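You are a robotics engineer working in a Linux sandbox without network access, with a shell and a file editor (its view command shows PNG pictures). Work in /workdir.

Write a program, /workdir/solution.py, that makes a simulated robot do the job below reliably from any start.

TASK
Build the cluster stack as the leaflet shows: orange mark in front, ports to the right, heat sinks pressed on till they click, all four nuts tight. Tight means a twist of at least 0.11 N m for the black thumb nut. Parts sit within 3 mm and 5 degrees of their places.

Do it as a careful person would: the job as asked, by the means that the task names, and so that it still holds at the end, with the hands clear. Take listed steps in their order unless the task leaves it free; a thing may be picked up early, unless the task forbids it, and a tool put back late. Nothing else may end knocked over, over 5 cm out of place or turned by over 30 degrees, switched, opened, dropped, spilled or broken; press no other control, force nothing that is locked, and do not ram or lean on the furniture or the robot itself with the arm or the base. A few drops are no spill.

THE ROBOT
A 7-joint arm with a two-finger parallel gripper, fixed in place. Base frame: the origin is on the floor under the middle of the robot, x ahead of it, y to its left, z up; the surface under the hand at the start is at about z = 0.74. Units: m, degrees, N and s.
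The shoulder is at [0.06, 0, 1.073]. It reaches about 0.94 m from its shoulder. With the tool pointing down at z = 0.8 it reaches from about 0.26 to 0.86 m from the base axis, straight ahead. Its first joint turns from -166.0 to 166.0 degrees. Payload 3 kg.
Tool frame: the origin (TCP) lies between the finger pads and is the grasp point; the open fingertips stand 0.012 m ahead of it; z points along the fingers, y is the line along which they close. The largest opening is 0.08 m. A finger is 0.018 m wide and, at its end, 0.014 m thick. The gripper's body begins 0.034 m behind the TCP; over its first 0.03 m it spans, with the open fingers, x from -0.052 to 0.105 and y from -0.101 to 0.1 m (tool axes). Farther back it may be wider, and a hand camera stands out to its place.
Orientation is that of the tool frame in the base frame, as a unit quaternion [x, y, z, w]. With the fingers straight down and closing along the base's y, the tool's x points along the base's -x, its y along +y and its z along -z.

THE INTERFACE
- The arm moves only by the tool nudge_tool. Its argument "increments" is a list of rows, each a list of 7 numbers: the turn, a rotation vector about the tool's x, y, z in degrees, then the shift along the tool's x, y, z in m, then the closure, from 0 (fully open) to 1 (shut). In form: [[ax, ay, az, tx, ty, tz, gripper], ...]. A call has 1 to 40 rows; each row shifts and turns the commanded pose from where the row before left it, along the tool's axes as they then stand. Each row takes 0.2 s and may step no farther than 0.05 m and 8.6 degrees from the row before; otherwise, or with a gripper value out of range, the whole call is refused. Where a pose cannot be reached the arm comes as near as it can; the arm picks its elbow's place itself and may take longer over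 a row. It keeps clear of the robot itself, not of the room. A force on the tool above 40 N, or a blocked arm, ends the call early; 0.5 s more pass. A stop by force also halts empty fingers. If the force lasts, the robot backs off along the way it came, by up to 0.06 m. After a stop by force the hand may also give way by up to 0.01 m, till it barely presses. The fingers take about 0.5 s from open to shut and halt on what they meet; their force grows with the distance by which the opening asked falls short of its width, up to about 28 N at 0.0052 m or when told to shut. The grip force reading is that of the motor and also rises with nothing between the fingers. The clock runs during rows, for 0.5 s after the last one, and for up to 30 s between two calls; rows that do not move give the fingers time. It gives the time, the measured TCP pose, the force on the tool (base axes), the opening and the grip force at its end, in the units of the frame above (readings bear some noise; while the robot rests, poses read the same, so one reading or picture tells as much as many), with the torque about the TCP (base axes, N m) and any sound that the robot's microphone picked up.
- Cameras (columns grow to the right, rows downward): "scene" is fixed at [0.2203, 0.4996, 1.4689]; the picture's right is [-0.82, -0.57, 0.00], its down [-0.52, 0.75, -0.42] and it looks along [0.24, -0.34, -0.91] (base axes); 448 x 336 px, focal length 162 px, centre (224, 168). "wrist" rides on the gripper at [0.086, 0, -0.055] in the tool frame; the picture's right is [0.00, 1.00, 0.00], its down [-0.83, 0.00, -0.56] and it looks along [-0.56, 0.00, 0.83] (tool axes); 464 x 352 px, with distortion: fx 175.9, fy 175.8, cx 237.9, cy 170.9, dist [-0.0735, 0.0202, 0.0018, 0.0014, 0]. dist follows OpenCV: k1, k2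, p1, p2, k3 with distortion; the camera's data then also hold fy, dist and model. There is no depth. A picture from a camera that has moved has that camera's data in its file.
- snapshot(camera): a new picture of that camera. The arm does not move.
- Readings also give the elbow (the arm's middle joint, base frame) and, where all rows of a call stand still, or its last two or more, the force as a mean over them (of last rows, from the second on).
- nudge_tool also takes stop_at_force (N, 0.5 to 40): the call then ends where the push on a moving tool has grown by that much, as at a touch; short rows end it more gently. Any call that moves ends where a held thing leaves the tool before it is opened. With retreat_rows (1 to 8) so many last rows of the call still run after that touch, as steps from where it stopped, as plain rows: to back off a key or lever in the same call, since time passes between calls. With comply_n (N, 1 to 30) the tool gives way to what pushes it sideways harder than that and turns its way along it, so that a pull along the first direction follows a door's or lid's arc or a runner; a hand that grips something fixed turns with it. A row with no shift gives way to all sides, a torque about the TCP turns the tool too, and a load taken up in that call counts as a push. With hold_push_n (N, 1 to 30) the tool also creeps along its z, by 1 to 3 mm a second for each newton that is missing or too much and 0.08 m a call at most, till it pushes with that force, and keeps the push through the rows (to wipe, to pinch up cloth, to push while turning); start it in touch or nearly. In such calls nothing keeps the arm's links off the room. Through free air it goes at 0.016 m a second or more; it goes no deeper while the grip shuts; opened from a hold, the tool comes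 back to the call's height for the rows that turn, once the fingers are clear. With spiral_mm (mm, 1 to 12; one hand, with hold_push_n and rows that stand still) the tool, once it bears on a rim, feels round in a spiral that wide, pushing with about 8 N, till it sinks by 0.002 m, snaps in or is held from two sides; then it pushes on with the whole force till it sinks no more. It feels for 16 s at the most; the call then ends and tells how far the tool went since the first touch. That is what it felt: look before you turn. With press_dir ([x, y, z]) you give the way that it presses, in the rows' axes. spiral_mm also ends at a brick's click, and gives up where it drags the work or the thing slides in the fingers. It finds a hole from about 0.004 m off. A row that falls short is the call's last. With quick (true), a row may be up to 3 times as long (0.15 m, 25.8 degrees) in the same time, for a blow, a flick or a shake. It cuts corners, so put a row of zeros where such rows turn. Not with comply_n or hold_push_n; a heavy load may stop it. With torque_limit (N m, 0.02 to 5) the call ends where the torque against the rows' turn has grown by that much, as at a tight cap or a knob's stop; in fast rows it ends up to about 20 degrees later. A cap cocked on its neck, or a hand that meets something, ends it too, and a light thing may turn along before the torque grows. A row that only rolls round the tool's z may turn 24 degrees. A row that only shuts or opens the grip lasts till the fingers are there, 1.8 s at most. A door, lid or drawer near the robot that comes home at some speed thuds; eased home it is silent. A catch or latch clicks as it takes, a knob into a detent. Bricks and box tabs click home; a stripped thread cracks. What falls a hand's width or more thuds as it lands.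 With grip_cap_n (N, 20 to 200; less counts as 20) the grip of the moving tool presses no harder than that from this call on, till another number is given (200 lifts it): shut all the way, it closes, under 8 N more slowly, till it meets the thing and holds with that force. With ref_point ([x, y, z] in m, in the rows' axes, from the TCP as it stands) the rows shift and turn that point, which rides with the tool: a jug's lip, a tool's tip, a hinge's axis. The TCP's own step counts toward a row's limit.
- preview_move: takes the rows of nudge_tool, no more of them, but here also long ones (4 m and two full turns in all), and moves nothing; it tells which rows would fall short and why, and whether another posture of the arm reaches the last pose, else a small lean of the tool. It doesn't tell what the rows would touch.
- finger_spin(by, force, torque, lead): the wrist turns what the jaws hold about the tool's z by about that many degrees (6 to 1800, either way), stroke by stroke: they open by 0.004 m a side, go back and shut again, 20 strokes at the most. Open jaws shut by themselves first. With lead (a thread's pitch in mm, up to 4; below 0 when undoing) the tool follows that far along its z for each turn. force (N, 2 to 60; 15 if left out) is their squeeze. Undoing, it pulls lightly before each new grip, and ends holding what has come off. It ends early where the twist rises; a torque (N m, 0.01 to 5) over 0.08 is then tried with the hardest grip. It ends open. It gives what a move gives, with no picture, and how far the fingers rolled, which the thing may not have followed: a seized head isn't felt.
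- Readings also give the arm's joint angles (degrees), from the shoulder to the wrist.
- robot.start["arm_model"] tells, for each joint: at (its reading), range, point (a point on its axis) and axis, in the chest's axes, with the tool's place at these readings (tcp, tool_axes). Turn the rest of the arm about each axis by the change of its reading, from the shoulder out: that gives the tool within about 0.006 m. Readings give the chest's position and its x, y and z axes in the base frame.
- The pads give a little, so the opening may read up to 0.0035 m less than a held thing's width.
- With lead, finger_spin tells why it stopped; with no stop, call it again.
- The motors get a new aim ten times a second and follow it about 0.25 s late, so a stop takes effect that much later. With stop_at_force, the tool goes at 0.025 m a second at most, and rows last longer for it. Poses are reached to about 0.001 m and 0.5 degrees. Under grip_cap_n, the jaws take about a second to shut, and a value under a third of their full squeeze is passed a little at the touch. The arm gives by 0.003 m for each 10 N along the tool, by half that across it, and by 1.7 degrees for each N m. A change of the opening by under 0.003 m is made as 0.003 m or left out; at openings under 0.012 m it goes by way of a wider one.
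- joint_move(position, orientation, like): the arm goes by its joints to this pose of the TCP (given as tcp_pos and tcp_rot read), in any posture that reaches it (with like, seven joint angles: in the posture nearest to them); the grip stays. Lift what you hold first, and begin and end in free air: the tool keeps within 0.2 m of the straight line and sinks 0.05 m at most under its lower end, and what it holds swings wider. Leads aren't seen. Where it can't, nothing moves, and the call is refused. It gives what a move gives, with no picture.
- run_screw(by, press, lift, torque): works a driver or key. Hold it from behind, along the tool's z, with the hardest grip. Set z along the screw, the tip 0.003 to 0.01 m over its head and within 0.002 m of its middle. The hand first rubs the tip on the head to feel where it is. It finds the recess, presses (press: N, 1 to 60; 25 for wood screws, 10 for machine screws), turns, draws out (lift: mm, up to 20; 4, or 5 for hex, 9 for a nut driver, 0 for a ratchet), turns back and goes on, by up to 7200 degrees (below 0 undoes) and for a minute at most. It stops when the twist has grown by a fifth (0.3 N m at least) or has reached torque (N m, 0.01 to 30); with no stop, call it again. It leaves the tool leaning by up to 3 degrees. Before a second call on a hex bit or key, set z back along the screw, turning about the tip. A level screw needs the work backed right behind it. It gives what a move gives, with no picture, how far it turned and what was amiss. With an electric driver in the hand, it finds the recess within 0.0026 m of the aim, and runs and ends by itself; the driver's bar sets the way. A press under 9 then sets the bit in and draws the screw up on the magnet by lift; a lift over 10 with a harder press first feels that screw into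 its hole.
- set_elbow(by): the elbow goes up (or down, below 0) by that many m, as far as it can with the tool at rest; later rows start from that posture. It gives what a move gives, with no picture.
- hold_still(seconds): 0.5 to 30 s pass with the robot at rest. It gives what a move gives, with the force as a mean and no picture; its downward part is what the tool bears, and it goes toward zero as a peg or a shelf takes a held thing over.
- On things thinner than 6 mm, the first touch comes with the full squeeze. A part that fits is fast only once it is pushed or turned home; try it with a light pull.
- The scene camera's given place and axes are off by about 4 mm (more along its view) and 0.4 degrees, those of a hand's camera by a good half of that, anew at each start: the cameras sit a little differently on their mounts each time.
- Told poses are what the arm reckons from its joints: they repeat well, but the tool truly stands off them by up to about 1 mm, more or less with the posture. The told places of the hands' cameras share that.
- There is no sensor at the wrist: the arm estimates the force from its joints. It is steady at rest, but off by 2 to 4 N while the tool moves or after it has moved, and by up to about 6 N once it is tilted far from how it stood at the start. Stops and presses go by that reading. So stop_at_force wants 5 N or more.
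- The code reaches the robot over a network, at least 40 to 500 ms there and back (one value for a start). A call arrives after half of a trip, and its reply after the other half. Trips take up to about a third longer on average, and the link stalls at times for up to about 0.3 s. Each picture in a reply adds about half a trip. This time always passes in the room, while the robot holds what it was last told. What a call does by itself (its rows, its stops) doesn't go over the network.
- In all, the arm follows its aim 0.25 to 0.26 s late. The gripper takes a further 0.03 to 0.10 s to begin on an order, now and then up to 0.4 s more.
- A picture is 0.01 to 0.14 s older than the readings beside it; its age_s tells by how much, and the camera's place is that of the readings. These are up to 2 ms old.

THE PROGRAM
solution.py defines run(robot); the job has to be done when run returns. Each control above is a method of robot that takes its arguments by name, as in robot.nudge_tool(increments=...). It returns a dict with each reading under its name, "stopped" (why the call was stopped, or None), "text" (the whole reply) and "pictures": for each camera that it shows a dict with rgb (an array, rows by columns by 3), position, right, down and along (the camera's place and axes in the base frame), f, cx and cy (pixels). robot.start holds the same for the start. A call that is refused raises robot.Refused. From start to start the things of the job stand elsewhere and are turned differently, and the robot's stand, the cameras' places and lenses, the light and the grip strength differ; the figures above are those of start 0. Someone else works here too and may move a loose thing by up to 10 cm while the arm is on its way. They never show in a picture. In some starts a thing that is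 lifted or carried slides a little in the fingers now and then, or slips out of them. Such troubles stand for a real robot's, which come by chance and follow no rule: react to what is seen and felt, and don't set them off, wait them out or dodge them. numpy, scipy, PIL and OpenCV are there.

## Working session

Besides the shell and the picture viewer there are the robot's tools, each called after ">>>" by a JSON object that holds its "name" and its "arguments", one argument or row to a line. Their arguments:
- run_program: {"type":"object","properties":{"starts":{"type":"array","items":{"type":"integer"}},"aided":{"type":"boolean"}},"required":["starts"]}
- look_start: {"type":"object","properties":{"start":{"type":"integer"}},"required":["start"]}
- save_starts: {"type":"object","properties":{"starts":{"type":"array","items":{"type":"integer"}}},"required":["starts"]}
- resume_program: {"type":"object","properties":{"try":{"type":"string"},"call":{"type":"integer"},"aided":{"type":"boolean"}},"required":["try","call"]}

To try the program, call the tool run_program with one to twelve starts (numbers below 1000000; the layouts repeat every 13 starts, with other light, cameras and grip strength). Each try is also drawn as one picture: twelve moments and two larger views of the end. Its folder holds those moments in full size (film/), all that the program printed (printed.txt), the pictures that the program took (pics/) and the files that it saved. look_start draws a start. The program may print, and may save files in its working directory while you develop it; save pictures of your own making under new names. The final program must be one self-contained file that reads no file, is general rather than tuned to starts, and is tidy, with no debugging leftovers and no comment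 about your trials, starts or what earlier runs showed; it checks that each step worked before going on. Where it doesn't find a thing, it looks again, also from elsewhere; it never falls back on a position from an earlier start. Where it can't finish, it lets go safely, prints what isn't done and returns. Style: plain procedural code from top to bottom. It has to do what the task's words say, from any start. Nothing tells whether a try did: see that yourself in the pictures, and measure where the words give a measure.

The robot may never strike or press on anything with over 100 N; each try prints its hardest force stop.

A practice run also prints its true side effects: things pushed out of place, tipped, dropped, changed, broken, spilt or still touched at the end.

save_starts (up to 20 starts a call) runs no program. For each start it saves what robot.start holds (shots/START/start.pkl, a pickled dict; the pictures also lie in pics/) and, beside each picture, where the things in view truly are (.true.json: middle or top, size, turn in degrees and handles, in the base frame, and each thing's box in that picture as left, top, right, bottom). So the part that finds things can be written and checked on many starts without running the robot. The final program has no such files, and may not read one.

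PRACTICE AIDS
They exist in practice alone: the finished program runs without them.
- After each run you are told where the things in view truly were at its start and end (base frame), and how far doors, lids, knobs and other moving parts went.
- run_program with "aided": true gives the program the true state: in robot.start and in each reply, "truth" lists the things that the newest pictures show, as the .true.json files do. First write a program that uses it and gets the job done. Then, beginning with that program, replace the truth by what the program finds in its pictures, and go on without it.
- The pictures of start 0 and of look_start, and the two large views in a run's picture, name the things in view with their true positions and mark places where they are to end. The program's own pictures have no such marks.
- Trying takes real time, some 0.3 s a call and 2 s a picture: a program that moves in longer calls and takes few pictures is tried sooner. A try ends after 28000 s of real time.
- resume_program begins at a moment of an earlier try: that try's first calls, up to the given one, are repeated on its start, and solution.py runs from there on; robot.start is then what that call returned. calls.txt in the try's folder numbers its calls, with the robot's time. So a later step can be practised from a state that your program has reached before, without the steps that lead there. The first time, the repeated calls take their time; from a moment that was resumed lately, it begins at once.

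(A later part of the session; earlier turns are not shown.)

```bash
cd /workdir && cat src/f_plan.py src/g_map.py; cat body_res.py | head -60; cat mkres.py
```

```text
# ---------------------------------------------------------------- planning grasps

def about_z(yaws):
    return [pose(yaw=yaw) for yaw in yaws]


# Ways to grip a part: the point that comes between the pads, how far ahead of the TCP it may lie, the turns of the
# hand, the part's width there, and what that way costs.
PORTS, ALL_ROUND = (37.5, 0, PCB + 9), about_z(range(0, 360, 10))
END_ON = [pose(turn=(90, 0, 0)), pose(turn=(-90, 0, 0))]
BOARD_GRIPS = [(PORTS, (7.5, 9, 11), about_z((90, 270)), 21, 0), (PORTS, (7.5, 9, 11), about_z((0, 180)), 30, 3),
               *(((x, 0, 0.8), (3, 7, 10), about_z((0, 180)), 58, 6) for x in (-35, -10, 15, 35)),
               *(((x, y, 0.8), (4, 8), END_ON, PCB, 12) for x, y in (*RODS, (-42, 0)))]
COVER_GRIPS = [*(((x, 0, 2), (6.5, 9, 10.9), about_z((0, 180)), 58, abs(x) / 8) for x in range(-42, 43, 14)),
               *(((x, y, 2), (4, 8), END_ON, COVER, 9) for x, y in grid((-39, -20, 0, 20, 39), (-22, 0, 22)))]
GRIPS = {"green": BOARD_GRIPS, "blue": BOARD_GRIPS, "cover": COVER_GRIPS,
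         "sink": [((0, 0, 10), (7, 9, 11, 13), about_z((0, 90, 180, 270)), 27, 0),
                  ((0, 0, 7.5), (8, 13), END_ON, 15, 9)],
         "spacer": [((0, 0, 17.5), (7.5,), ALL_ROUND, 12, 0), ((0, 0, 13), (8, 11), ALL_ROUND, 12, 2),
                    ((0, 0, 11), (8, 11), END_ON, 22, 9)],
         "nut": [((0, 0, 7), (8, 10.5, 12.5), ALL_ROUND, 18, 0), ((0, 0, 5.5), (8, 11), END_ON, 11, 9)]}
LOOKS_ALIKE = {"green": about_z([0]), "blue": about_z([0]), "cover": about_z((0, 180)),
               "sink": about_z((0, 90, 180, 270)), "spacer": ALL_ROUND, "nut": ALL_ROUND}
LET_GO_ABOVE = {"green": (0, 2, 4), "blue": (0, 2, 4), "cover": (0, 3), "sink": (2, 3, 4, 5, 6, 7),
                "spacer": (5, 8, 11), "nut": [0]}


def lay_down(kind, grip, width):
    """The tool's pose that has a held part on the table at the origin, as near to upright as the hand allows."""
    heading, lean = tool_angles(inv(grip))
    for amount in [*np.arange(min(norm(lean), 62), 0, -3), 0]:
        tool = tool_pose((0, 0, 0), heading, amount * unit(lean))
        points = carry(tool @ grip, MODELS[kind]["hull"])
        tool = shifted(tool, [*-points[:, :2].mean(0), S["table"] - points[:, 2].min()])
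        lack = 0.5 - over_table(tool, width + 9)
        if lack < 1.5:
            break
    return shifted(tool, max(lack, 0) * UP)


def grasp_choices(kind, T):
    """All ways to grip a part from above, each with its cost. A way that leaves it more nearly upright costs less."""
    rolls = np.array((0, -7, 7, -13, 13) if kind in FLAT else [0])
    skews = (0, -12, 12) if kind == "sink" or (kind in SMALL and 30 < tilt_of(T) < 150) else [0]
    pitches = [pose(turn=(0, pitch, 0)) for pitch in range(-175, 181, 5)]
    for point, leads, turns, width, cost in GRIPS[kind]:
        at, toppled = pose(point), {}
        for (number, turn), pitch in itertools.product(enumerate(turns), range(len(pitches))):
            hand = at @ turn @ FINGERS_DOWN @ pitches[pitch]
            lean, slant, way = lean_of(T @ hand), lean_of(hand), (point, width, pitch, number * (kind in FLAT))
            if lean > 58:
                continue
            if way not in toppled:
                grip = inv(hand @ pose((0, 0, -leads[0])))
                toppled[way] = tilt_of(lay_down(kind, grip, width) @ grip) if slant > 20 else 0
            for lead, roll, skew, spare in itertools.product(leads, rolls * (0.8 if width > 50 else 1), skews, (9, 5)):
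                yield {"part": T, "hand": T @ hand, "lead": lead, "roll": roll, "skew": skew, "spare": spare,
                       "width": width, "way": (*way, lead, roll),
                       "cost": cost + (lead - leads[0]) / 2 + (9 - spare) * 1.5 + toppled[way] / 3 + lean / 20
                       + (min(slant, 24) + 2 * abs(roll) + abs(skew)) / 8}


def make_grasp(choice):
    """Adds the tool's pose, the fingers' opening, and the part's pose in the hand once the fingers have shut.
    A grasp is shallow if it has a plate's edge at the very fingertip, unless the table guides both."""
    hand, width, roll, skew = (choice[key] for key in ("hand", "width", "roll", "skew"))
    thin = width > 50
    slope = thin * width / 2 * abs(np.sin(np.radians(roll)))
    back = pose((0, 0, slope - choice["lead"]))
    rolled = hand @ pose(turn=(roll, 0, 0))
    tool = nudged(rolled, np.array([0, 0, 0, 0, 0, skew])) @ back
    spread = width / np.cos(np.radians(skew)) + 18 * abs(np.tan(np.radians(skew))) + 0.15 * abs(roll)
    opening = min(spread + choice["spare"], 80)
    rise = max(0, 0.5 - over_table(tool, opening))
    x, _, z = carry(inv(shifted(tool, rise * UP)), hand[:3, 3])
    return dict(choice, tool=shifted(tool, rise * UP), opening=opening, cost=choice["cost"] + rise / 4,
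                grip=inv(shifted((rolled if thin else hand) @ back, rise * UP)) @ choice["part"],
                on_pads=abs(x) < 7 and z + slope <= max(choice["lead"], 11) + 0.01,
                shallow=thin and z + slope > 8.5 and (roll != 0 or tilt_of(choice["part"]) > 4))


def wrist_cost(tool, turn=25):
    """The wrist is best turned by turn, not at the end of its reach, and not bent outward where the arm is folded."""
    reach, bent = reach_left(tool), np.degrees(np.arcsin(tool[:3, 2] @ outward(tool[:3, 3])))
    return (abs(tool_angles(tool)[0] - bearing(tool[:3, 3]) - turn) / 90 + max(0, 20 - reach) / 5
            + max(0, bent + reach / 10 - 45) / 6)


def approach_gap(tool, opening, points):
    return min(clearance(tool @ pose((0, 0, -back)), opening, points) for back in (0, 10, 20, 32))


def placement(kind, grip, width, seat, near=None):
    """The tool's pose from which a held part is best let go onto its seat, or None. Near is a pose to keep to."""
    if lean_of(grip) > (4 if kind == "nut" else 18) or (kind == "nut" and abs(grip[0, 3]) > 1.5):
        return None
    if kind == "cover" and grip[0, 3] < -35:  # Too little of it is in the picture to measure it.
        return None
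    points, best, most = hull_of(everything()), None, -99
    points = points[norm(points - S["base"]["pose"][:3, 3]) < 330]
    for turn, rise in itertools.product(LOOKS_ALIKE[kind], LET_GO_ABOVE[kind]):
        tool = shifted(S["base"]["pose"] @ seat @ turn @ inv(grip), rise * UP)
        worth = -wrist_cost(tool) - rise - (0 if near is None else 4 * (norm(turn_of(inv(near) @ tool)) > 5))
        if reach_left(tool) > 3 and worth + 10 > most:
            gap = clearance(tool, width + 6, points)
            worth += 2 * min(gap, 2 if kind == "sink" else 5)
            if gap > 0.7 and worth > most:
                best, most = tool, worth
    return best


def plan_grasp(thing, seat=None, shallow=False):
    """The best clear grasp; if it can, one from which the part can go straight onto its seat."""
    kind, T = thing["kind"], thing["pose"]
    sides = [T, turned_about_middle(kind, T, (180, 0, 0))] if kind in EITHER_WAY_UP and tilt_of(T) > 30 else [T]
    points = hull_of(everything(but=thing))
    points, own = points[norm(points - T[:3, 3]) < 330], hull_of([thing])
    choices = sorted((choice for side in sides for choice in grasp_choices(kind, side)), key=lambda one: one["cost"])
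    best, least, fits = None, np.inf, {}
    for grasp in map(make_grasp, choices[:30000]):
        if grasp["cost"] > least + 2:
            break
        tool, opening = grasp["tool"], grasp["opening"]
        cost = grasp["cost"] + wrist_cost(tool)
        if cost > least or not grasp["on_pads"] or grasp["shallow"] > shallow or reach_left(tool) < 2:
            continue
        if clearance(tool, opening, own) < 1 or (gap := approach_gap(tool, opening, points)) < 1.2:
            continue
        if seat is not None and grasp["way"] not in fits:
            fits[grasp["way"]] = placement(kind, grasp["grip"], grasp["width"], seat) is not None
        cost += 2 * max(0, 5 - gap) + 7 * (not fits.get(grasp["way"], True))
        cost += 5 * sum(norm((old - tool)[:3, 3]) < 15 and norm(turn_of(inv(old) @ tool)) < 18 for old in S["misses"])
        if cost < least - 0.05 and in_reach(tool):
            best, least = dict(grasp, gap=gap), cost
    return best


def openness(thing, way, others):
    """How much room and reach a part gains if it is shifted that way."""
    shape, end = hull_of([thing]) + UP, middle_of(thing) + way
    gaps = [min(others.query(shape + share * way)[0].min(), 25) / share for share in (0.1, 0.25, 0.5, 1)]
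    return sum(gaps) + 20 * on_desk(end, -20) - 2 * max(0, norm(end[:2] - SHOULDER[:2]) - 780)


def drag_choices(thing, others):
    """Ways to shift a part, each with a spot for the fingertips and how low they may go. They press on its top;
    a plate that leans on something is rather pushed along from its end."""
    shape, (x, y, z), low = hull_of([thing]), thing["pose"][:3, 2], S["table"] + 1
    aim, shares = middle_of(thing), (0, 0.4) if thing["kind"] in FLAT else [0]
    if thing["kind"] in FLAT and abs(z) < 0.75:
        face = unit(np.array([x, y, 0]) * z)
        ways = sorted(np.cross(UP, [face, -face]), key=lambda way: -openness(thing, 80 * way, others))
        for way, rise, out in itertools.product(ways, (7, 21), (0, 6)):
            level = shape[np.abs(shape[:, 2] - shape[:, 2].min() - rise) < 6].mean(0)
            spot = level + out * face + way * (((shape - level) @ way).min() - 19)
            yield 100 * way, spot, spot[2]
        aim, shares = shape[shape[:, 2] > shape[:, 2].max() - 5].mean(0), [0]
    ways = sorted(ring(0, 0, 0, 44, 24)[:, :3], key=lambda way: -openness(thing, way, others))
    for way, share in itertools.product(ways[:6], shares):
        spot = (aim + share * way)[:2]
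        yield way, np.array([*spot, shape[np.argsort(norm(shape[:, :2] - spot))[:24], 2].max()]), low


def fingertips_at(spot, yaw, lean, on_top):
    """The tool's pose with the middle of the shut fingertips at a spot, or with their lowest edge on top of it."""
    tips = carry(tool_pose((0, 0, 0), yaw, lean), grid((-9, 9), (-14, 14), [12]))
    tips = tips[tips[:, 2] < tips[:, 2].min() + 2] if on_top else tips
    return tool_pose(spot - tips.mean(0), yaw, lean)


def plan_drag(thing):
    """A way that leads a part into the open, the tool's pose to begin with, and how low the fingertips may go."""
    points = hull_of(everything(but=thing))
    choices = list(drag_choices(thing, cKDTree(points)))
    points = points[norm(points - middle_of(thing)) < 330]
    for (way, spot, low), lean in itertools.product(choices, (0, 15, 22, 30)):
        tools = [fingertips_at(spot, yaw, axis, low < spot[2])
                 for yaw in range(0, 360, 15) for axis in ring(0, 0, 0, lean, 8 if lean else 1)[:, :3]]
        for tool in sorted((T for T in tools if reach_left(T) > 8), key=wrist_cost):
            gaps = (approach_gap(shifted(tool, share * way), 0, points) for share in np.linspace(0, 1, 5))
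            if all(gap > 1 for gap in gaps) and in_reach(tool):
                return way, tool, low
    return None


def on_desk(at, margin):
    """Whether a place lies within reach, and among the things that were seen standing on the desk."""
    among = S["desk"] is None or cv2.pointPolygonTest(S["desk"], (float(at[0]), float(at[1])), True) > margin
    return among and 200 < norm(at[:2] - SHOULDER[:2]) < 950


def plan_set_down(avoid):
    """The tool's pose that lays the held part down on a free spot within easy reach, turned so that the hand can
    take it again either way round."""
    held, here = S["held"], S["tool"][:3, 3]
    level = lay_down(held["kind"], held["grip"], held["width"])
    points, size = np.vstack([hull_of(everything()), avoid]), norm(MODELS[held["kind"]]["hull"][:, :2]).max()
    size += 0.6 * tilt_of(level @ held["grip"])
    spots = grid(np.arange(-300, 900, 15), np.arange(-800, 800, 15), [0])
    spots = spots[[abs(norm(spot[:2] - SHOULDER[:2]) - 570) < 170 and on_desk(spot, 5) for spot in spots]]
    free = cKDTree(points[:, :2]).query(spots[:, :2])[0] - size
    covered = cKDTree(S["covered"]).query_ball_point(spots[:, :2], size + 8, return_length=True) * 8 / (size + 8) ** 2
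    cost = (norm(spots[:, :2] - here[:2]) / 60 + np.maximum(0, 40 - free) / 3 + 12 * covered + 50 * (free < 6)
            + np.maximum(0, 200 - norm(spots[:, :2] - S["base"]["pose"][:2, 3])) / 12)
    for spot in spots[np.argsort(cost)][:160]:
        tools = [tool for tool in (pose(spot) @ turn @ level for turn in ALL_ROUND) if reach_left(tool) > 10]
        for tool in sorted(tools, key=lambda tool: wrist_cost(tool, -35) + max(0, 60 - reach_left(tool)) / 20):
            landing = gap_to(MODELS[held["kind"]]["boxes"], carry(inv(tool @ held["grip"]), points))
            if landing > 6 and approach_gap(tool, held["width"] + 9, points) > 8 and in_reach(tool):
                return tool
    raise Mishap("there is no free spot on the desk")


# ---------------------------------------------------------------- keeping the map true

def at_bearing(angle, radius, z):
    return np.array([SHOULDER[0] + radius * np.cos(np.radians(angle)), radius * np.sin(np.radians(angle)), z])


def middle_of(thing):
    hull = MODELS[thing["kind"]]["hull"]
    return carry(thing["pose"], [0, 0, hull[:, 2].max() / 2])


def calibrate(base):
    """Pictures of the base from all sides tell where it stands and how the camera sits on the hand."""
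    S["base"], S["lens_shift"], views = base, np.eye(4), []
    target, points = base["pose"][:3, 3] + 30 * UP, hull_of(everything())
    for turn, tip in ((-80, 0), (0, 0), (0, -28), (0, 15), (80, -25), (80, 0), (160, 0)):
        yaw = bearing(target) + turn
        T = tool_pose((0, 0, 0), yaw, pose(yaw=yaw)[:3, 1] * -tip)
        poses = (shifted(T, target - carry(T @ S["mount"], [0, 0, distance])) for distance in (175, 190, 220))
        T = next((T for T in poses if reach_left(T) > 5 and room(T, points) > 14), None)
        if T is not None:
            go(T)
            views.append(look())
    T, _ = fit_edges(views, MODELS["base"], base["pose"], [5, 5, 5, 0, 0, 5], (), (10, 8, 6, 4, 3, 2, 2, 1.5), True)
    T[2, 3] -= np.clip(T[2, 3] - S["table"], -2, 2)
    T, support = fit_edges(views, MODELS["base"], T, [5, 5, 0, 0, 0, 5], (), (3, 2, 1.5, 1.5), True)
    if len(views) < 4 or support < 0.75:
        S["base"], S["lens_shift"] = None, np.eye(4)
        return False
    base["pose"], S["table"] = T, T[2, 3]
    return True


def look_from(places):
    """Pictures straight down from places given as bearing, radius and height above the table."""
    views = []
    for angle, radius, height in places:
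        go(tool_pose(at_bearing(angle, radius, S["table"] + height), angle))
        views.append(look())
    return views


def find_base():
    """Looks round from high up, then more closely at each thing that may be the base."""
    for angles in ((-35, 0, 35, 70), (55, 20, -15), (-70, -35, 0, 35, 70, 105)):
        S["loose"] = []
        far = look_from((angle, 460, 300) for angle in angles)
< truncated lines 263-359 >
...         return views
    raise Mishap("the base is not to be seen")


# How far a held part is likely to be off, along and about the tool's axes.
SLIDES = {"green": [1, 1, 1, 2, 3, 2], "blue": [1, 1, 1, 2, 3, 2], "cover": [1, 1, 1, 2, 3, 2],
          "sink": [0.7, 0.5, 1.5, 0, 2, 1], "spacer": [0.3, 0.5, 2, 0, 0, 0], "nut": [0.3, 0.5, 2, 0, 0, 0]}


def best_fit(views, kind, starts, free):
    return max((fit_edges(views, MODELS[kind], start, free) for start in starts), key=lambda fit: fit[1])


def track_grip(views):
    """Measures whether the held part has slid in the fingers. One picture can't tell a slide along the fingers
    from one across them, so the first, which its weight brings about, is tried first."""
    held = S["held"]
    kind, grip = held["kind"], FINGERS_DOWN @ held["grip"]
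    views = [make_view_in_hand(view) for view in views]
    if tilt_of(grip) > 45:
        return
    T, support = best_fit(views, kind, [grip], SLIDES[kind])
    if support < 0.75 and kind in SMALL:
        lower = best_fit(views, kind, [shifted(grip, -z * UP) for z in (-3, 3, 6)], SLIDES[kind])
        T, support = lower if lower[1] > max(support + 0.15, 0.55) else (T, support)
    if support < (0.4 if kind in ROUND else 0.75):
        starts = [nudged(grip, np.array([x, 0, -z, 0, pitch, 0]))
                  for x, z, pitch in grid((0, -3, 3), (0, 3, 6), (0, -10, 10))]
        if kind in FLAT:
            starts = [*starts[::4], fit_colours(views[-1:], kind, grip, [5, 3, 5, 8, 10, 8], (), 12)[0]]
        other = best_fit(views, kind, starts, [1, 0.5, 2, 0, 6, 0] if kind in SMALL else [3, 3, 3, 6, 6, 6])
        T, support = other if other[1] > max(support + 0.15, 0.7) else (T, support)
    hull = MODELS[kind]["hull"]
    moved = norm(carry(T, hull) - carry(grip, hull)).max()
    if support > 0.5 and (moved > 0.5 or not held["seen"]):
        held.update(grip=inv(FINGERS_DOWN) @ T, seen=support > 0.65)


def make_view_in_hand(view):
    """The same picture as if the hand hung at the origin."""
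    view = dict(view, told=FINGERS_DOWN @ inv(view["tool"]) @ view["told"], tool=FINGERS_DOWN, held=[])
    view.pop("colours", None)
    return view


def near_stack(at, distance):
    return norm(at[:2] - S["base"]["pose"][:2, 3]) < distance


def look_at(at, radius, height):
    """Pictures of a place; where they show the base well, it is measured again, too."""
    views = look_round(at, radius, height)
    if near_stack(at, 200):
        T, support = fit_stack(views)
        if support > 0.7 and base_shift(T) > (1 if near_stack(at, 50) else 2.5):
            S["base"]["pose"] = T
    return views


def locate(thing):
    """Looks closely at a part and at what lies round it. Returns the part as it is now."""
    thing["failures"] += 1
    kind, at, failures = thing["kind"], middle_of(thing), thing["failures"]
    if thing["stray"] and failures > 2:
        forget([thing])
    views = look_at(at, *((40, 90) if kind in FLAT else (14, 70)))
    if thing["stray"]:
        forget([thing])
    refresh(views, [kind] * (kind in FLAT) + list(SMALL), at, 110)
    near = sorted((other for other in loose(kind) if norm(middle_of(other) - at) < 30 or kind in FLAT),
                  key=lambda other: norm(middle_of(other) - at))[:1]
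    forget(near)
    free = [2, 2, 2, 3, 3, 3] if kind in FLAT else [2, 2, 0.7, 0, 0, 3 * (kind == "sink")]
    found = []
    for one in near or [thing] * (not thing["stray"]):
        T, support = fit_edges(views, MODELS[kind], one["pose"], free, blockers_of(everything()), (3, 2, 1.5))
        found = [dict(one, pose=T)] * int(support >= (0.68 if near else 0.85))
    if not found:
        heights = np.arange(6, 100, 8)
        heights = heights[np.abs(heights + S["table"] - at[2]) < 25]
        found = detect_strays(views, kind, at, 70 if kind in FLAT else 45, heights, everything())
    if found and kind == "nut" and abs(found[0]["pose"][2, 2]) > 0.8:
        found = [tell_nut_side(views, found[0], blockers_of(everything()))]
    S["loose"] += [dict(one, failures=failures) for one in (found or near * (failures < 2))[:1]]
    need(found, "it is not to be seen where it was")
    return S["loose"][-1]


def find_astray():
    """Looks for the part that has left the hand, in ever wider circles round that place. Unless it is seen clearly,
    it is given one more try."""
    kind, at = S["astray"]["kind"], middle_of(S["astray"])
    on_stack, views, found = near_stack(at, 110), [], []
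    places = [(np.array([*at[:2], S["table"] + 10]), 45, 110, 110), (np.array([*at[:2], S["table"]]), 90, 190, 260)]
    if on_stack:
        places[0] = (S["base"]["pose"][:3, 3] + 25 * UP, 45, 110, 140)
    for middle, radius, height, half in places:
        views += look_at(middle, radius, height)
        found = detect_strays(views, kind, middle, half, range(6, 96 if on_stack else 40, 8), everything())
        if sure := found and found[0]["score"] > SURE[kind in FLAT][1]:
            break
    S["astray"]["failures"] += 1
    if sure or S["astray"]["failures"] > 1:
        S["loose"], S["astray"] = S["loose"] + found[:1], None


def search(kind):
    """Looks over the whole desk for a part of a kind that the map lacks. Returns whether there is one."""
    for span in (330, 520):
        views = survey(span)
        if not loose(kind):
            strays = detect_strays(views, kind, S["base"]["pose"][:3, 3], span, (6, 14, 30, 54), everything())
            S["loose"] += strays[:1 if kind in FLAT else 3]
        if loose(kind):
            return True
    return False

import base64
CASES=pickle.loads(base64.b64decode(b'gASVHxYAAAAAAAB9lCiMFm51bXB5Ll9jb3JlLm11bHRpYXJyYXmUjAZzY2FsYXKUk5SMBW51bXB5lIwFZHR5cGWUk5SMAmY4lImIh5RSlChLA4wBPJROTk5K/////0r/////SwB0lGJDCCoV13esSI1AlIaUUpRoA2gJQwgURBQ4XyVAwJSGlFKUaANoCUMIPwrdcu5AikCUhpRSlIeUSwxLDX2UKIwKbGVuc19zaGlmdJRoAYwMX3JlY29uc3RydWN0lJOUaASMB25kYXJyYXmUk5RLAIWUQwFilIeUUpQoSwFLBEsEhpRoCYlDgFu2e5z3/+8/7IHrLeIcUz8UVXJMrhtlP2ETeiq/tfS/wi9Jif0iU78snYI8/v/vP0ajDsoXeEI/EFIpF4iLzj/0kGkjTBplvyjJ4PpRkUK/XuSBtPj/7z+ANzCbKt31PwAAAAAAAAAAAAAAAAAAAAAAAAAAAAAAAAAAAAAAAPA/lHSUYowFdGFibGWUaANoCUMIAAAAAAAgh0CUhpRSlIwEZGVza5RoGWgbSwCFlGgdh5RSlChLAUsbSwFLAoeUaAaMAmY0lImIh5RSlChLA2gKTk5OSv////9K/////0sAdJRiiUPY2h5/RBQ4o0OCQnxEy5+jQ1bUekSm06NDwvsiRAGLgkPCOyJEHSSCQ/KbGkQbY21DZA8aROQwa0Py2xlE5DBoQ+xwDkQEPkBCXqQORAQ+NEL2pRlEDUjhwnkDIUQv+ljDfmchRCevW8O8ACJEfrFdw7e8IkQrw17DPWBSRNPNhMMnAlhEkyiCw3jyWESzt4HDY7pjRFryccM8zWZED2Jsw6SAbUQljFjDCKV2RPFcGMM90nZEVmMOw0O0d0ScBrnCMtN8REfDREPVPH5EEEiKQ3LEfkR5PplDlHSUYowEYmFzZZR9lCiMBGtpbmSUjARiYXNllIwEcG9zZZRoGWgbSwCFlGgdh5RSlChLAUsESwSGlGgJiUOAf3Ompt8Dyj8a16PWBFXvvwAAAAAAAAAARACLLsSvhkAa16PWBFXvP39zpqbfA8o/AAAAAAAAAACUIoXM/7EpQAAAAAAAAAAAAAAAAAAAAAD+///////vPwAAAAAAIIdAAAAAAAAAAAAAAAAAAAAAAAAAAAAAAAAAAAAAAAAA8D+UdJRijAVzY29yZZRHP+rITEDwA/iMBXN0cmF5lImMCGZhaWx1cmVzlEsAdYwFbG9vc2WUXZR9lChoNIwHbGVhZmxldJR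oNmgZaBtLAIWUaB2HlFKUKEsBSwRLBIaUaAaMAmY4lImIh5RSlChLA2gKTk5OSv////9K/////0sAdJRiiUOAXr4Gm/MUsr8Vpfw1iuvvPwAAAAAAAAAA/ZoyYRPtjkAWpfw1iuvvv16+BpvzFLK/AAAAAAAAAADSHQkGYAFWQAAAAAAAAAAAAAAAAAAAAAAAAAAAAADwPwAAAAAAIIdAAAAAAAAAAAAAAAAAAAAAAAAAAAAAAAAAAAAAAAAA8D+UdJRiaD1HP+vo46toGwdoPoloP0sAdWGMBGdhaW6UaBloG0sAhZRoHYeUUpQoSwFLA4WUaAaMAmY0lImIh5RSlChLA2gKTk5OSv////9K/////0sAdJRiiUMMtGF/P7y7ez9Fh4I/lHSUYnWHlGgDaAlDCJMcHH/vuoZAlIaUUpRoA2gJQwjAOkBcGEgrQJSGlFKUaANoCUMIBB0o0Tm1ikCUhpRSlIeUSwxLDX2UKGgXaBloG0sAhZRoHYeUUpQoSwFLBEsEhpRoCYlDgFu2e5z3/+8/7IHrLeIcUz8UVXJMrhtlP2ETeiq/tfS/wi9Jif0iU78snYI8/v/vP0ajDsoXeEI/EFIpF4iLzj/0kGkjTBplvyjJ4PpRkUK/XuSBtPj/7z+ANzCbKt31PwAAAAAAAAAAAAAAAAAAAAAAAAAAAAAAAAAAAAAAAPA/lHSUYmgjaANoCUMIAAAAAAAgh0CUhpRSlGgnaBloG0sAhZRoHYeUUpQoSwFLG0sBSwKHlGgGjAJmNJSJiIeUUpQoSwNoCk5OTkr/////Sv////9LAHSUYolD2Noef0QUOKNDgkJ8RMufo0NW1HpEptOjQ8L7IkQBi4JDwjsiRB0kgkPymxpEG2NtQ2QPGkTkMGtD8tsZROQwaEPscA5EBD5AQl6kDkQEPjRC9qUZRA1I4cJ5AyFEL/pYw35nIUQnr1vDvAAiRH6xXcO3vCJEK8Newz1gUkTTzYTDJwJYRJMogsN48lhEs7eBw2O6Y0Ra8nHDPM1mRA9ibMOkgG1EJYxYwwildkTxXBjDPdJ2RFZjDsNDtHdEnAa5wjLTfERHw0RD1Tx+RBBIikNyxH5EeT6ZQ5R0lGJoMn2UKIwEa2luZJSMBGJhc2WUjARwb3NllGgZaBtLAIWUaB2HlFKUKEsBSwRLBIaUaAmJQ4B/c6am3wPKPxrXo9YEVe+/AAAAAAAAAABEAIsuxK+GQBrXo9YEVe8/f3Ompt8Dyj8AAAAAAAAAAJQihcz/sSlAAAAAAAAAAAAAAAAAAAAAAP7//////+8/AAAAAAAgh0AAAAAAAAAAAAAAAAAAAAAAAAAAAAAAAAAAAAAAAADwP5R0lGKMBXNjb3JllEc/6shMQPAD+IwFc3RyYXmUiYwIZmFpbHVyZXOUSwB1aEBdlH2UKGh5jAdsZWFmbGV0lGh7aBloG0sAhZRoHYeUUpQoSwFLBEsEhpRoBowCZjiUiYiHlFKUKEsDaApOTk5K/////0r/////SwB0lGKJQ4Bevgab8xSyvxWl/DWK6+8/AAAAAAAAAAD9mjJhE+2OQBal/DWK6++/Xr4Gm/MUsr8AAAAAAAAAANIdCQZgAVZAAAAAAAAAAAAAAAAAAAAAAAAAAAAAAPA/AAAAAAAgh0AAAAAAAAAAAAAAAAAAAAAAAAAAAAAAAAAAAAAAAADwP5R0lGJogkc/6+jjq2gbB2iDiWiESwB1YWhOaBloG0sAhZRoHYeUUpQoSwFLA4WUaFWJQwy0YX8/vLt7P0WHgj+UdJRidYeUaANoCUMIdhLXYr1Me0CUhpRSlGgDaAlDCG7EymzN5n9AlIaUUpRoA2gJQwhSI1RDmu2KQJSGlFKUh5RLC0sNfZQoaBdoGWgbSwCFlGgdh5RSlChLAUsESwSGlGgJiUOADGOVC+L/7z9RTlTggAxzP1VYBQM/lGU/X/tGwxEm+z+LDOajfAZzv3OcnWTk/+8/FsPBPyrcYb+2yJzcIDfnv8HjTsxvqWW/6glMvXDCYT+tFHG98//vP2MJCuNEevY/AAAAAAAAAAAAAAAAAAAAAAAAAAAAAAAAAAAAAAAA8D+UdJRiaCNoA2gJQwgAAAAAACCHQJSGlFKUaCdoGWgbSwCFlGgdh5RSlChLAUsUSwFLAoeUaAaMAmY0lImIh5RSlChLA2gKTk5OSv////9K/////0sAdJRiiUOgGVRcROstAkQWQ1BEDxcLRDP8HUTPNzBEhOUNRFQZPESpnftD2fpHRP2X90MJd0lEH10rQ2+UfESesQlD/AZ0RBuhP0JzOF1E3MqeQegXVkT2ruRDtKyZQ3Hh5UOJq5hDZlnnQ7IimENvewxE7JOOQ+lhDkTA3Y1DGCITRFQWjEPByBlEvZiJQ/67GkS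oPYlD5cVZRA1w/UMIeltEnwYBRJR0lGJoMn2UKIwEa2luZJSMBGJhc2WUjARwb3NllGgZaBtLAIWUaB2HlFKUKEsBSwRLBIaUaAmJQ4DnX6nJHc7av2a+PUrdDu0/AAAAAAAAAACel9uwf1h7QGe+PUrdDu2/6F+pyR3O2r8AAAAAAAAAADzzbHSo/H9AAAAAAAAAAAAAAAAAAAAAAAIAAAAAAPA/AAAAAAAgh0AAAAAAAAAAAAAAAAAAAAAAAAAAAAAAAAAAAAAAAADwP5R0lGKMBXNjb3JllEc/5sYg58erUIwFc3RyYXmUiYwIZmFpbHVyZXOUSwB1aEBdlCh9lChouIwHbGVhZmxldJRoumgZaBtLAIWUaB2HlFKUKEsBSwRLBIaUaAaMAmY4lImIh5RSlChLA2gKTk5OSv////9K/////0sAdJRiiUOA/nsM6eS96T80t+qLbgLjPwAAAAAAAAAAjwovTs0/hUA0t+qLbgLjv/17DOnkvek/AAAAAAAAAABXBEbSqGCEQAAAAAAAAAAAAAAAAAAAAAAAAAAAAADwPwAAAAAAIIdAAAAAAAAAAAAAAAAAAAAAAAAAAAAAAAAAAAAAAAAA8D+UdJRiaMFHP+mwoB+huwRowolow0sAdX2UKGi4jAR0cmF5lGi6aBloG0sAhZRoHYeUUpQoSwFLBEsEhpRozYlDgK7I8d1VcuY/j9fGAonO5r8AAAAAAAAAAGsX3nSJkmVAj9fGAonO5j+uyPHdVXLmPwAAAAAAAAAA0hLCW7bMikAAAAAAAAAAAAAAAAAAAAAAAAAAAAAA8D8AAAAAACCHQAAAAAAAAAAAAAAAAAAAAAAAAAAAAAAAAAAAAAAAAPA/lHSUYmjBRz/jn/6QgHTyaMKJaMNLAHVlaE5oGWgbSwCFlGgdh5RSlChLAUsDhZRoVYlDDG8Fej9PP30/1JyEP5R0lGJ1h5RoA2gJQwghHI6fldiEQJSGlFKUaANoCUMIHhWStT+FcUCUhpRSlGgDaAlDCE5Tx4MYxopAlIaUUpSHlEsMSw19lChoF2gZaBtLAIWUaB2HlFKUKEsBSwRLBIaUaAmJQ4COpTJm9f/vP4XteRN0uWU/s5KqA3a9XD85rgtckuD8v4uO8UTbrWW/tc4dRe7/7z8c5jWZSshpvw91NAjyzwDA253+z2fgXL8UAmDRhb5pPzL4EWPy/+8/QKtTcHIu5j8AAAAAAAAAAAAAAAAAAAAAAAAAAAAAAAAAAAAAAADwP5R0lGJoI2gDaAlDCAAAAAAAIIdAlIaUUpRoJ2gZaBtLAIWUaB2HlFKUKEsBSxVLAUsCh5RoBowCZjSUiYiHlFKUKEsDaApOTk5K/////0r/////SwB0lGKJQ6ieboJE3cuIQzGCgURwKoxD5dM8RB0aBkQODS5EaJQTRDM0LESxQxVEH5fBQ4RURkQg/LtD63lDRCQrq0Mg6jpEq1aMQ9Y3K0RgcHFDvjohRGHVa0NxzR9EARyrQ0130kMdNaxDMl7RQwVUF0TSYyVDQ+0XRHthI0P6HDhEBf6jQhClTkR+95FCG21PRH73kUIWKVBE1xqUQlPCUESFH5hCjvuARI1wgkOUdJRiaDJ9lCiMBGtpbmSUjARiYXNllIwEcG9zZZRoGWgbSwCFlGgdh5RSlChLAUsESwSGlGgJiUOAdEQsZsBt6T8+XcetIG3jvwAAAAAAAAAAIXRLp0XZhEA/XcetIG3jP3NELGbAbek/AAAAAAAAAAA2o0vspoBxQAAAAAAAAAAAAAAAAAAAAAAAAAAAAADwPwAAAAAAIIdAAAAAAAAAAAAAAAAAAAAAAAAAAAAAAAAAAAAAAAAA8D+UdJRijAVzY29yZZRHP+pBtYmJcXuMBXN0cmF5lImMCGZhaWx1cmVzlEsAdWhAXZQofZQoaP+MB2xlYWZsZXSUagEBAABoGWgbSwCFlGgdh5RSlChLAUsESwSGlGgGjAJmOJSJiIeUUpQoSwNoCk5OTkr/////Sv////9LAHSUYolDgCsBghmLpOc/32SWLXiQ5T8AAAAAAAAAAPMvffz8xYpA32SWLXiQ5b8rAYIZi6TnPwAAAAAAAAAACVeQ5YWQekAAAAAAAAAAAAAAAAAAAAAAAAAAAAAA8D8AAAAAACCHQAAAAAAAAAAAAAAAAAAAAAAAAAAAAAAAAAAAAAAAAPA/lHSUYmoIAQAARz/rlSnaZmlAagkBAACJagoBAABLAHV9lCho/4wEdHJheZRqAQEAAGgZaBtLAIWUaB2HlFKUKEsBSwRLBIaUahQBAACJQ4Agwk3H+mvmP0Vt0KnI1Oa/AAAAAAAAAABhoIlK/0h4QEVt0KnI1OY/IMJNx/pr5j8AAAAAAAAAAB7yJ967BIRAAAA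AAAAAAAAAAAAAAAAAAAAAAAAAAPA/AAAAAAAgh0AAAAAAAAAAAAAAAAAAAAAAAAAAAAAAAAAAAAAAAADwP5R0lGJqCAEAAEc/5/vrr+JHoWoJAQAAiWoKAQAASwB1ZWhOaBloG0sAhZRoHYeUUpQoSwFLA4WUaFWJQwzgB34/AACBPwAAgD+UdJRidYeUaANoCUMIJJBH7MuvhECUhpRSlGgDaAlDCJAX+Ax5s1lAlIaUUpRoA2gJQwgJv/iChteKQJSGlFKUh5RLDEsNfZQoaBdoGWgbSwCFlGgdh5RSlChLAUsESwSGlGgJiUOAr9iGWNP/7z8euhvO8Sl6P/pP6rqB4FW/rdGRTyqeD0DAfptMoSt6v4glGa3T/+8/l3sNNP21U780fgjAzfPKvxpF2gUowFU/xS1hLarZUz9osOCc/P/vP7etDrMeaOe/AAAAAAAAAAAAAAAAAAAAAAAAAAAAAAAAAAAAAAAA8D+UdJRiaCNoA2gJQwgAAAAAACCHQJSGlFKUaCdoGWgbSwCFlGgdh5RSlChLAUsSSwFLAoeUaAaMAmY0lImIh5RSlChLA2gKTk5OSv////9K/////0sAdJRiiUOQg1eARLHsV0OPmjpE1UGCQ4/aOUTw2oFDKuQmRPVnWEOcVyZEvjVWQ1csHUSWlC9D9w0bRNISAUMzJBhEyECCQs9YF0Tpvj5C3L0YRFrQRsOZ4BhEXeRJw59EGURVmUzD3N0ZRKybTsPXmRpEWa1Pw8qYc0TlwoLD/nR2RIkug8MY43dEWmSDwyQRgERbATpDlHSUYmgyfZQojARraW5klIwEYmFzZZSMBHBvc2WUaBloG0sAhZRoHYeUUpQoSwFLBEsEhpRoCYlDgG754v42Hse/mgz/Dkh57z8AAAAAAAAAAJYU602FtIRAmgz/Dkh5779v+eL+Nh7HvwAAAAAAAAAA3ZED27H+WUAAAAAAAAAAAAAAAAAAAAAA/v//////7z8AAAAAACCHQAAAAAAAAAAAAAAAAAAAAAAAAAAAAAAAAAAAAAAAAPA/lHSUYowFc2NvcmWURz/rkLtrrizYjAVzdHJheZSJjAhmYWlsdXJlc5RLAHVoQF2UfZQoakYBAACMB2xlYWZsZXSUakgBAABoGWgbSwCFlGgdh5RSlChLAUsESwSGlGgGjAJmOJSJiIeUUpQoSwNoCk5OTkr/////Sv////9LAHSUYolDgGH7lKMexLK/hncTwPXp7z8AAAAAAAAAABGy1I/8GY9AhncTwPXp779h+5SjHsSyvwAAAAAAAAAAUC+OC5VoNsAAAAAAAAAAAAAAAAAAAAAAAAAAAAAA8D8AAAAAACCHQAAAAAAAAAAAAAAAAAAAAAAAAAAAAAAAAAAAAAAAAPA/lHSUYmpPAQAARz/nTVaFQoDJalABAACJalEBAABLAHVhaE5oGWgbSwCFlGgdh5RSlChLAUsDhZRoVYlDDMFjeT+txX4/qSOEP5R0lGJ1h5R1Lg=='))
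def build():
    n,upto,state=CASES[min(CASES,key=lambda k:norm(np.array(k)-S['tool'][:3,3]))]
    S.update(state); steps=leaflet_steps(); S['stack']=steps[:n]; S['closure']=1-S['opening']/80
    move(shifted(S['aim'],max(0,930-S['aim'][2,3])*UP)); sight_stack(); survey(330)
    for kind,seat in steps[n:upto]:
        if not keep_trying(kind,14,install,kind,seat): return [kind]
    return []
# python3 mkres.py run:start:call:nsteps:upto ... -> body_res.py
from cov import *
import base64,zlib
D=pickle.load(open('sd.pk','rb')); cases={}
for arg in sys.argv[1:]:
    run,st,call,n,upto=arg.split(':'); st,call,n,upto=map(int,(st,call,n,upto))
    pv,snaps,calls=views(run,st)
    S.update(pickle.loads(D[104+st%13])); S['lens_shift']=np.eye(4); S['held']=None
    cal=[pv(c,80) for c in snaps if c<60]; white_balance(cal[:4]); at=S['base']['pose'][:3,3]+30*UP
    cal=[v for v in cal if 150<norm(eye(v)[:3,3]-at)<230][:8]
    T,s=fit_edges(cal,MODELS['base'],S['base']['pose'],[5,5,0,0,0,5],(),(10,8,6,4,3,2,2,1.5),True); S['base']['pose']=T
    forget([t for t in S['loose'] if t['kind'] not in ('leaflet','tray')])
    key=tuple(pv(call)['tool'][:3,3]); print(arg,len(cal),s,lensinfo(),key)
    cases[key]=(n,upto,{k:S[k] for k in('lens_shift','table','desk','base','loose','gain')})
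open('body_res.py','w').write('''
import base64
CASES=pickle.loads(base64.b64decode(%r))
def build():
    n,upto,state=CASES[min(CASES,key=lambda k:norm(np.array(k)-S['tool'][:3,3]))]
    S.update(state); steps=leaflet_steps(); S['stack']=steps[:n]; S['closure']=1-S['opening']/80
    move(shifted(S['aim'],max(0,930-S['aim'][2,3])*UP)); sight_stack(); survey(330)
    for kind,seat in steps[n:upto]:
        if not keep_trying(kind,14,install,kind,seat): return [kind]
    return []
'''%base64.b64encode(pickle.dumps(cases)))
```

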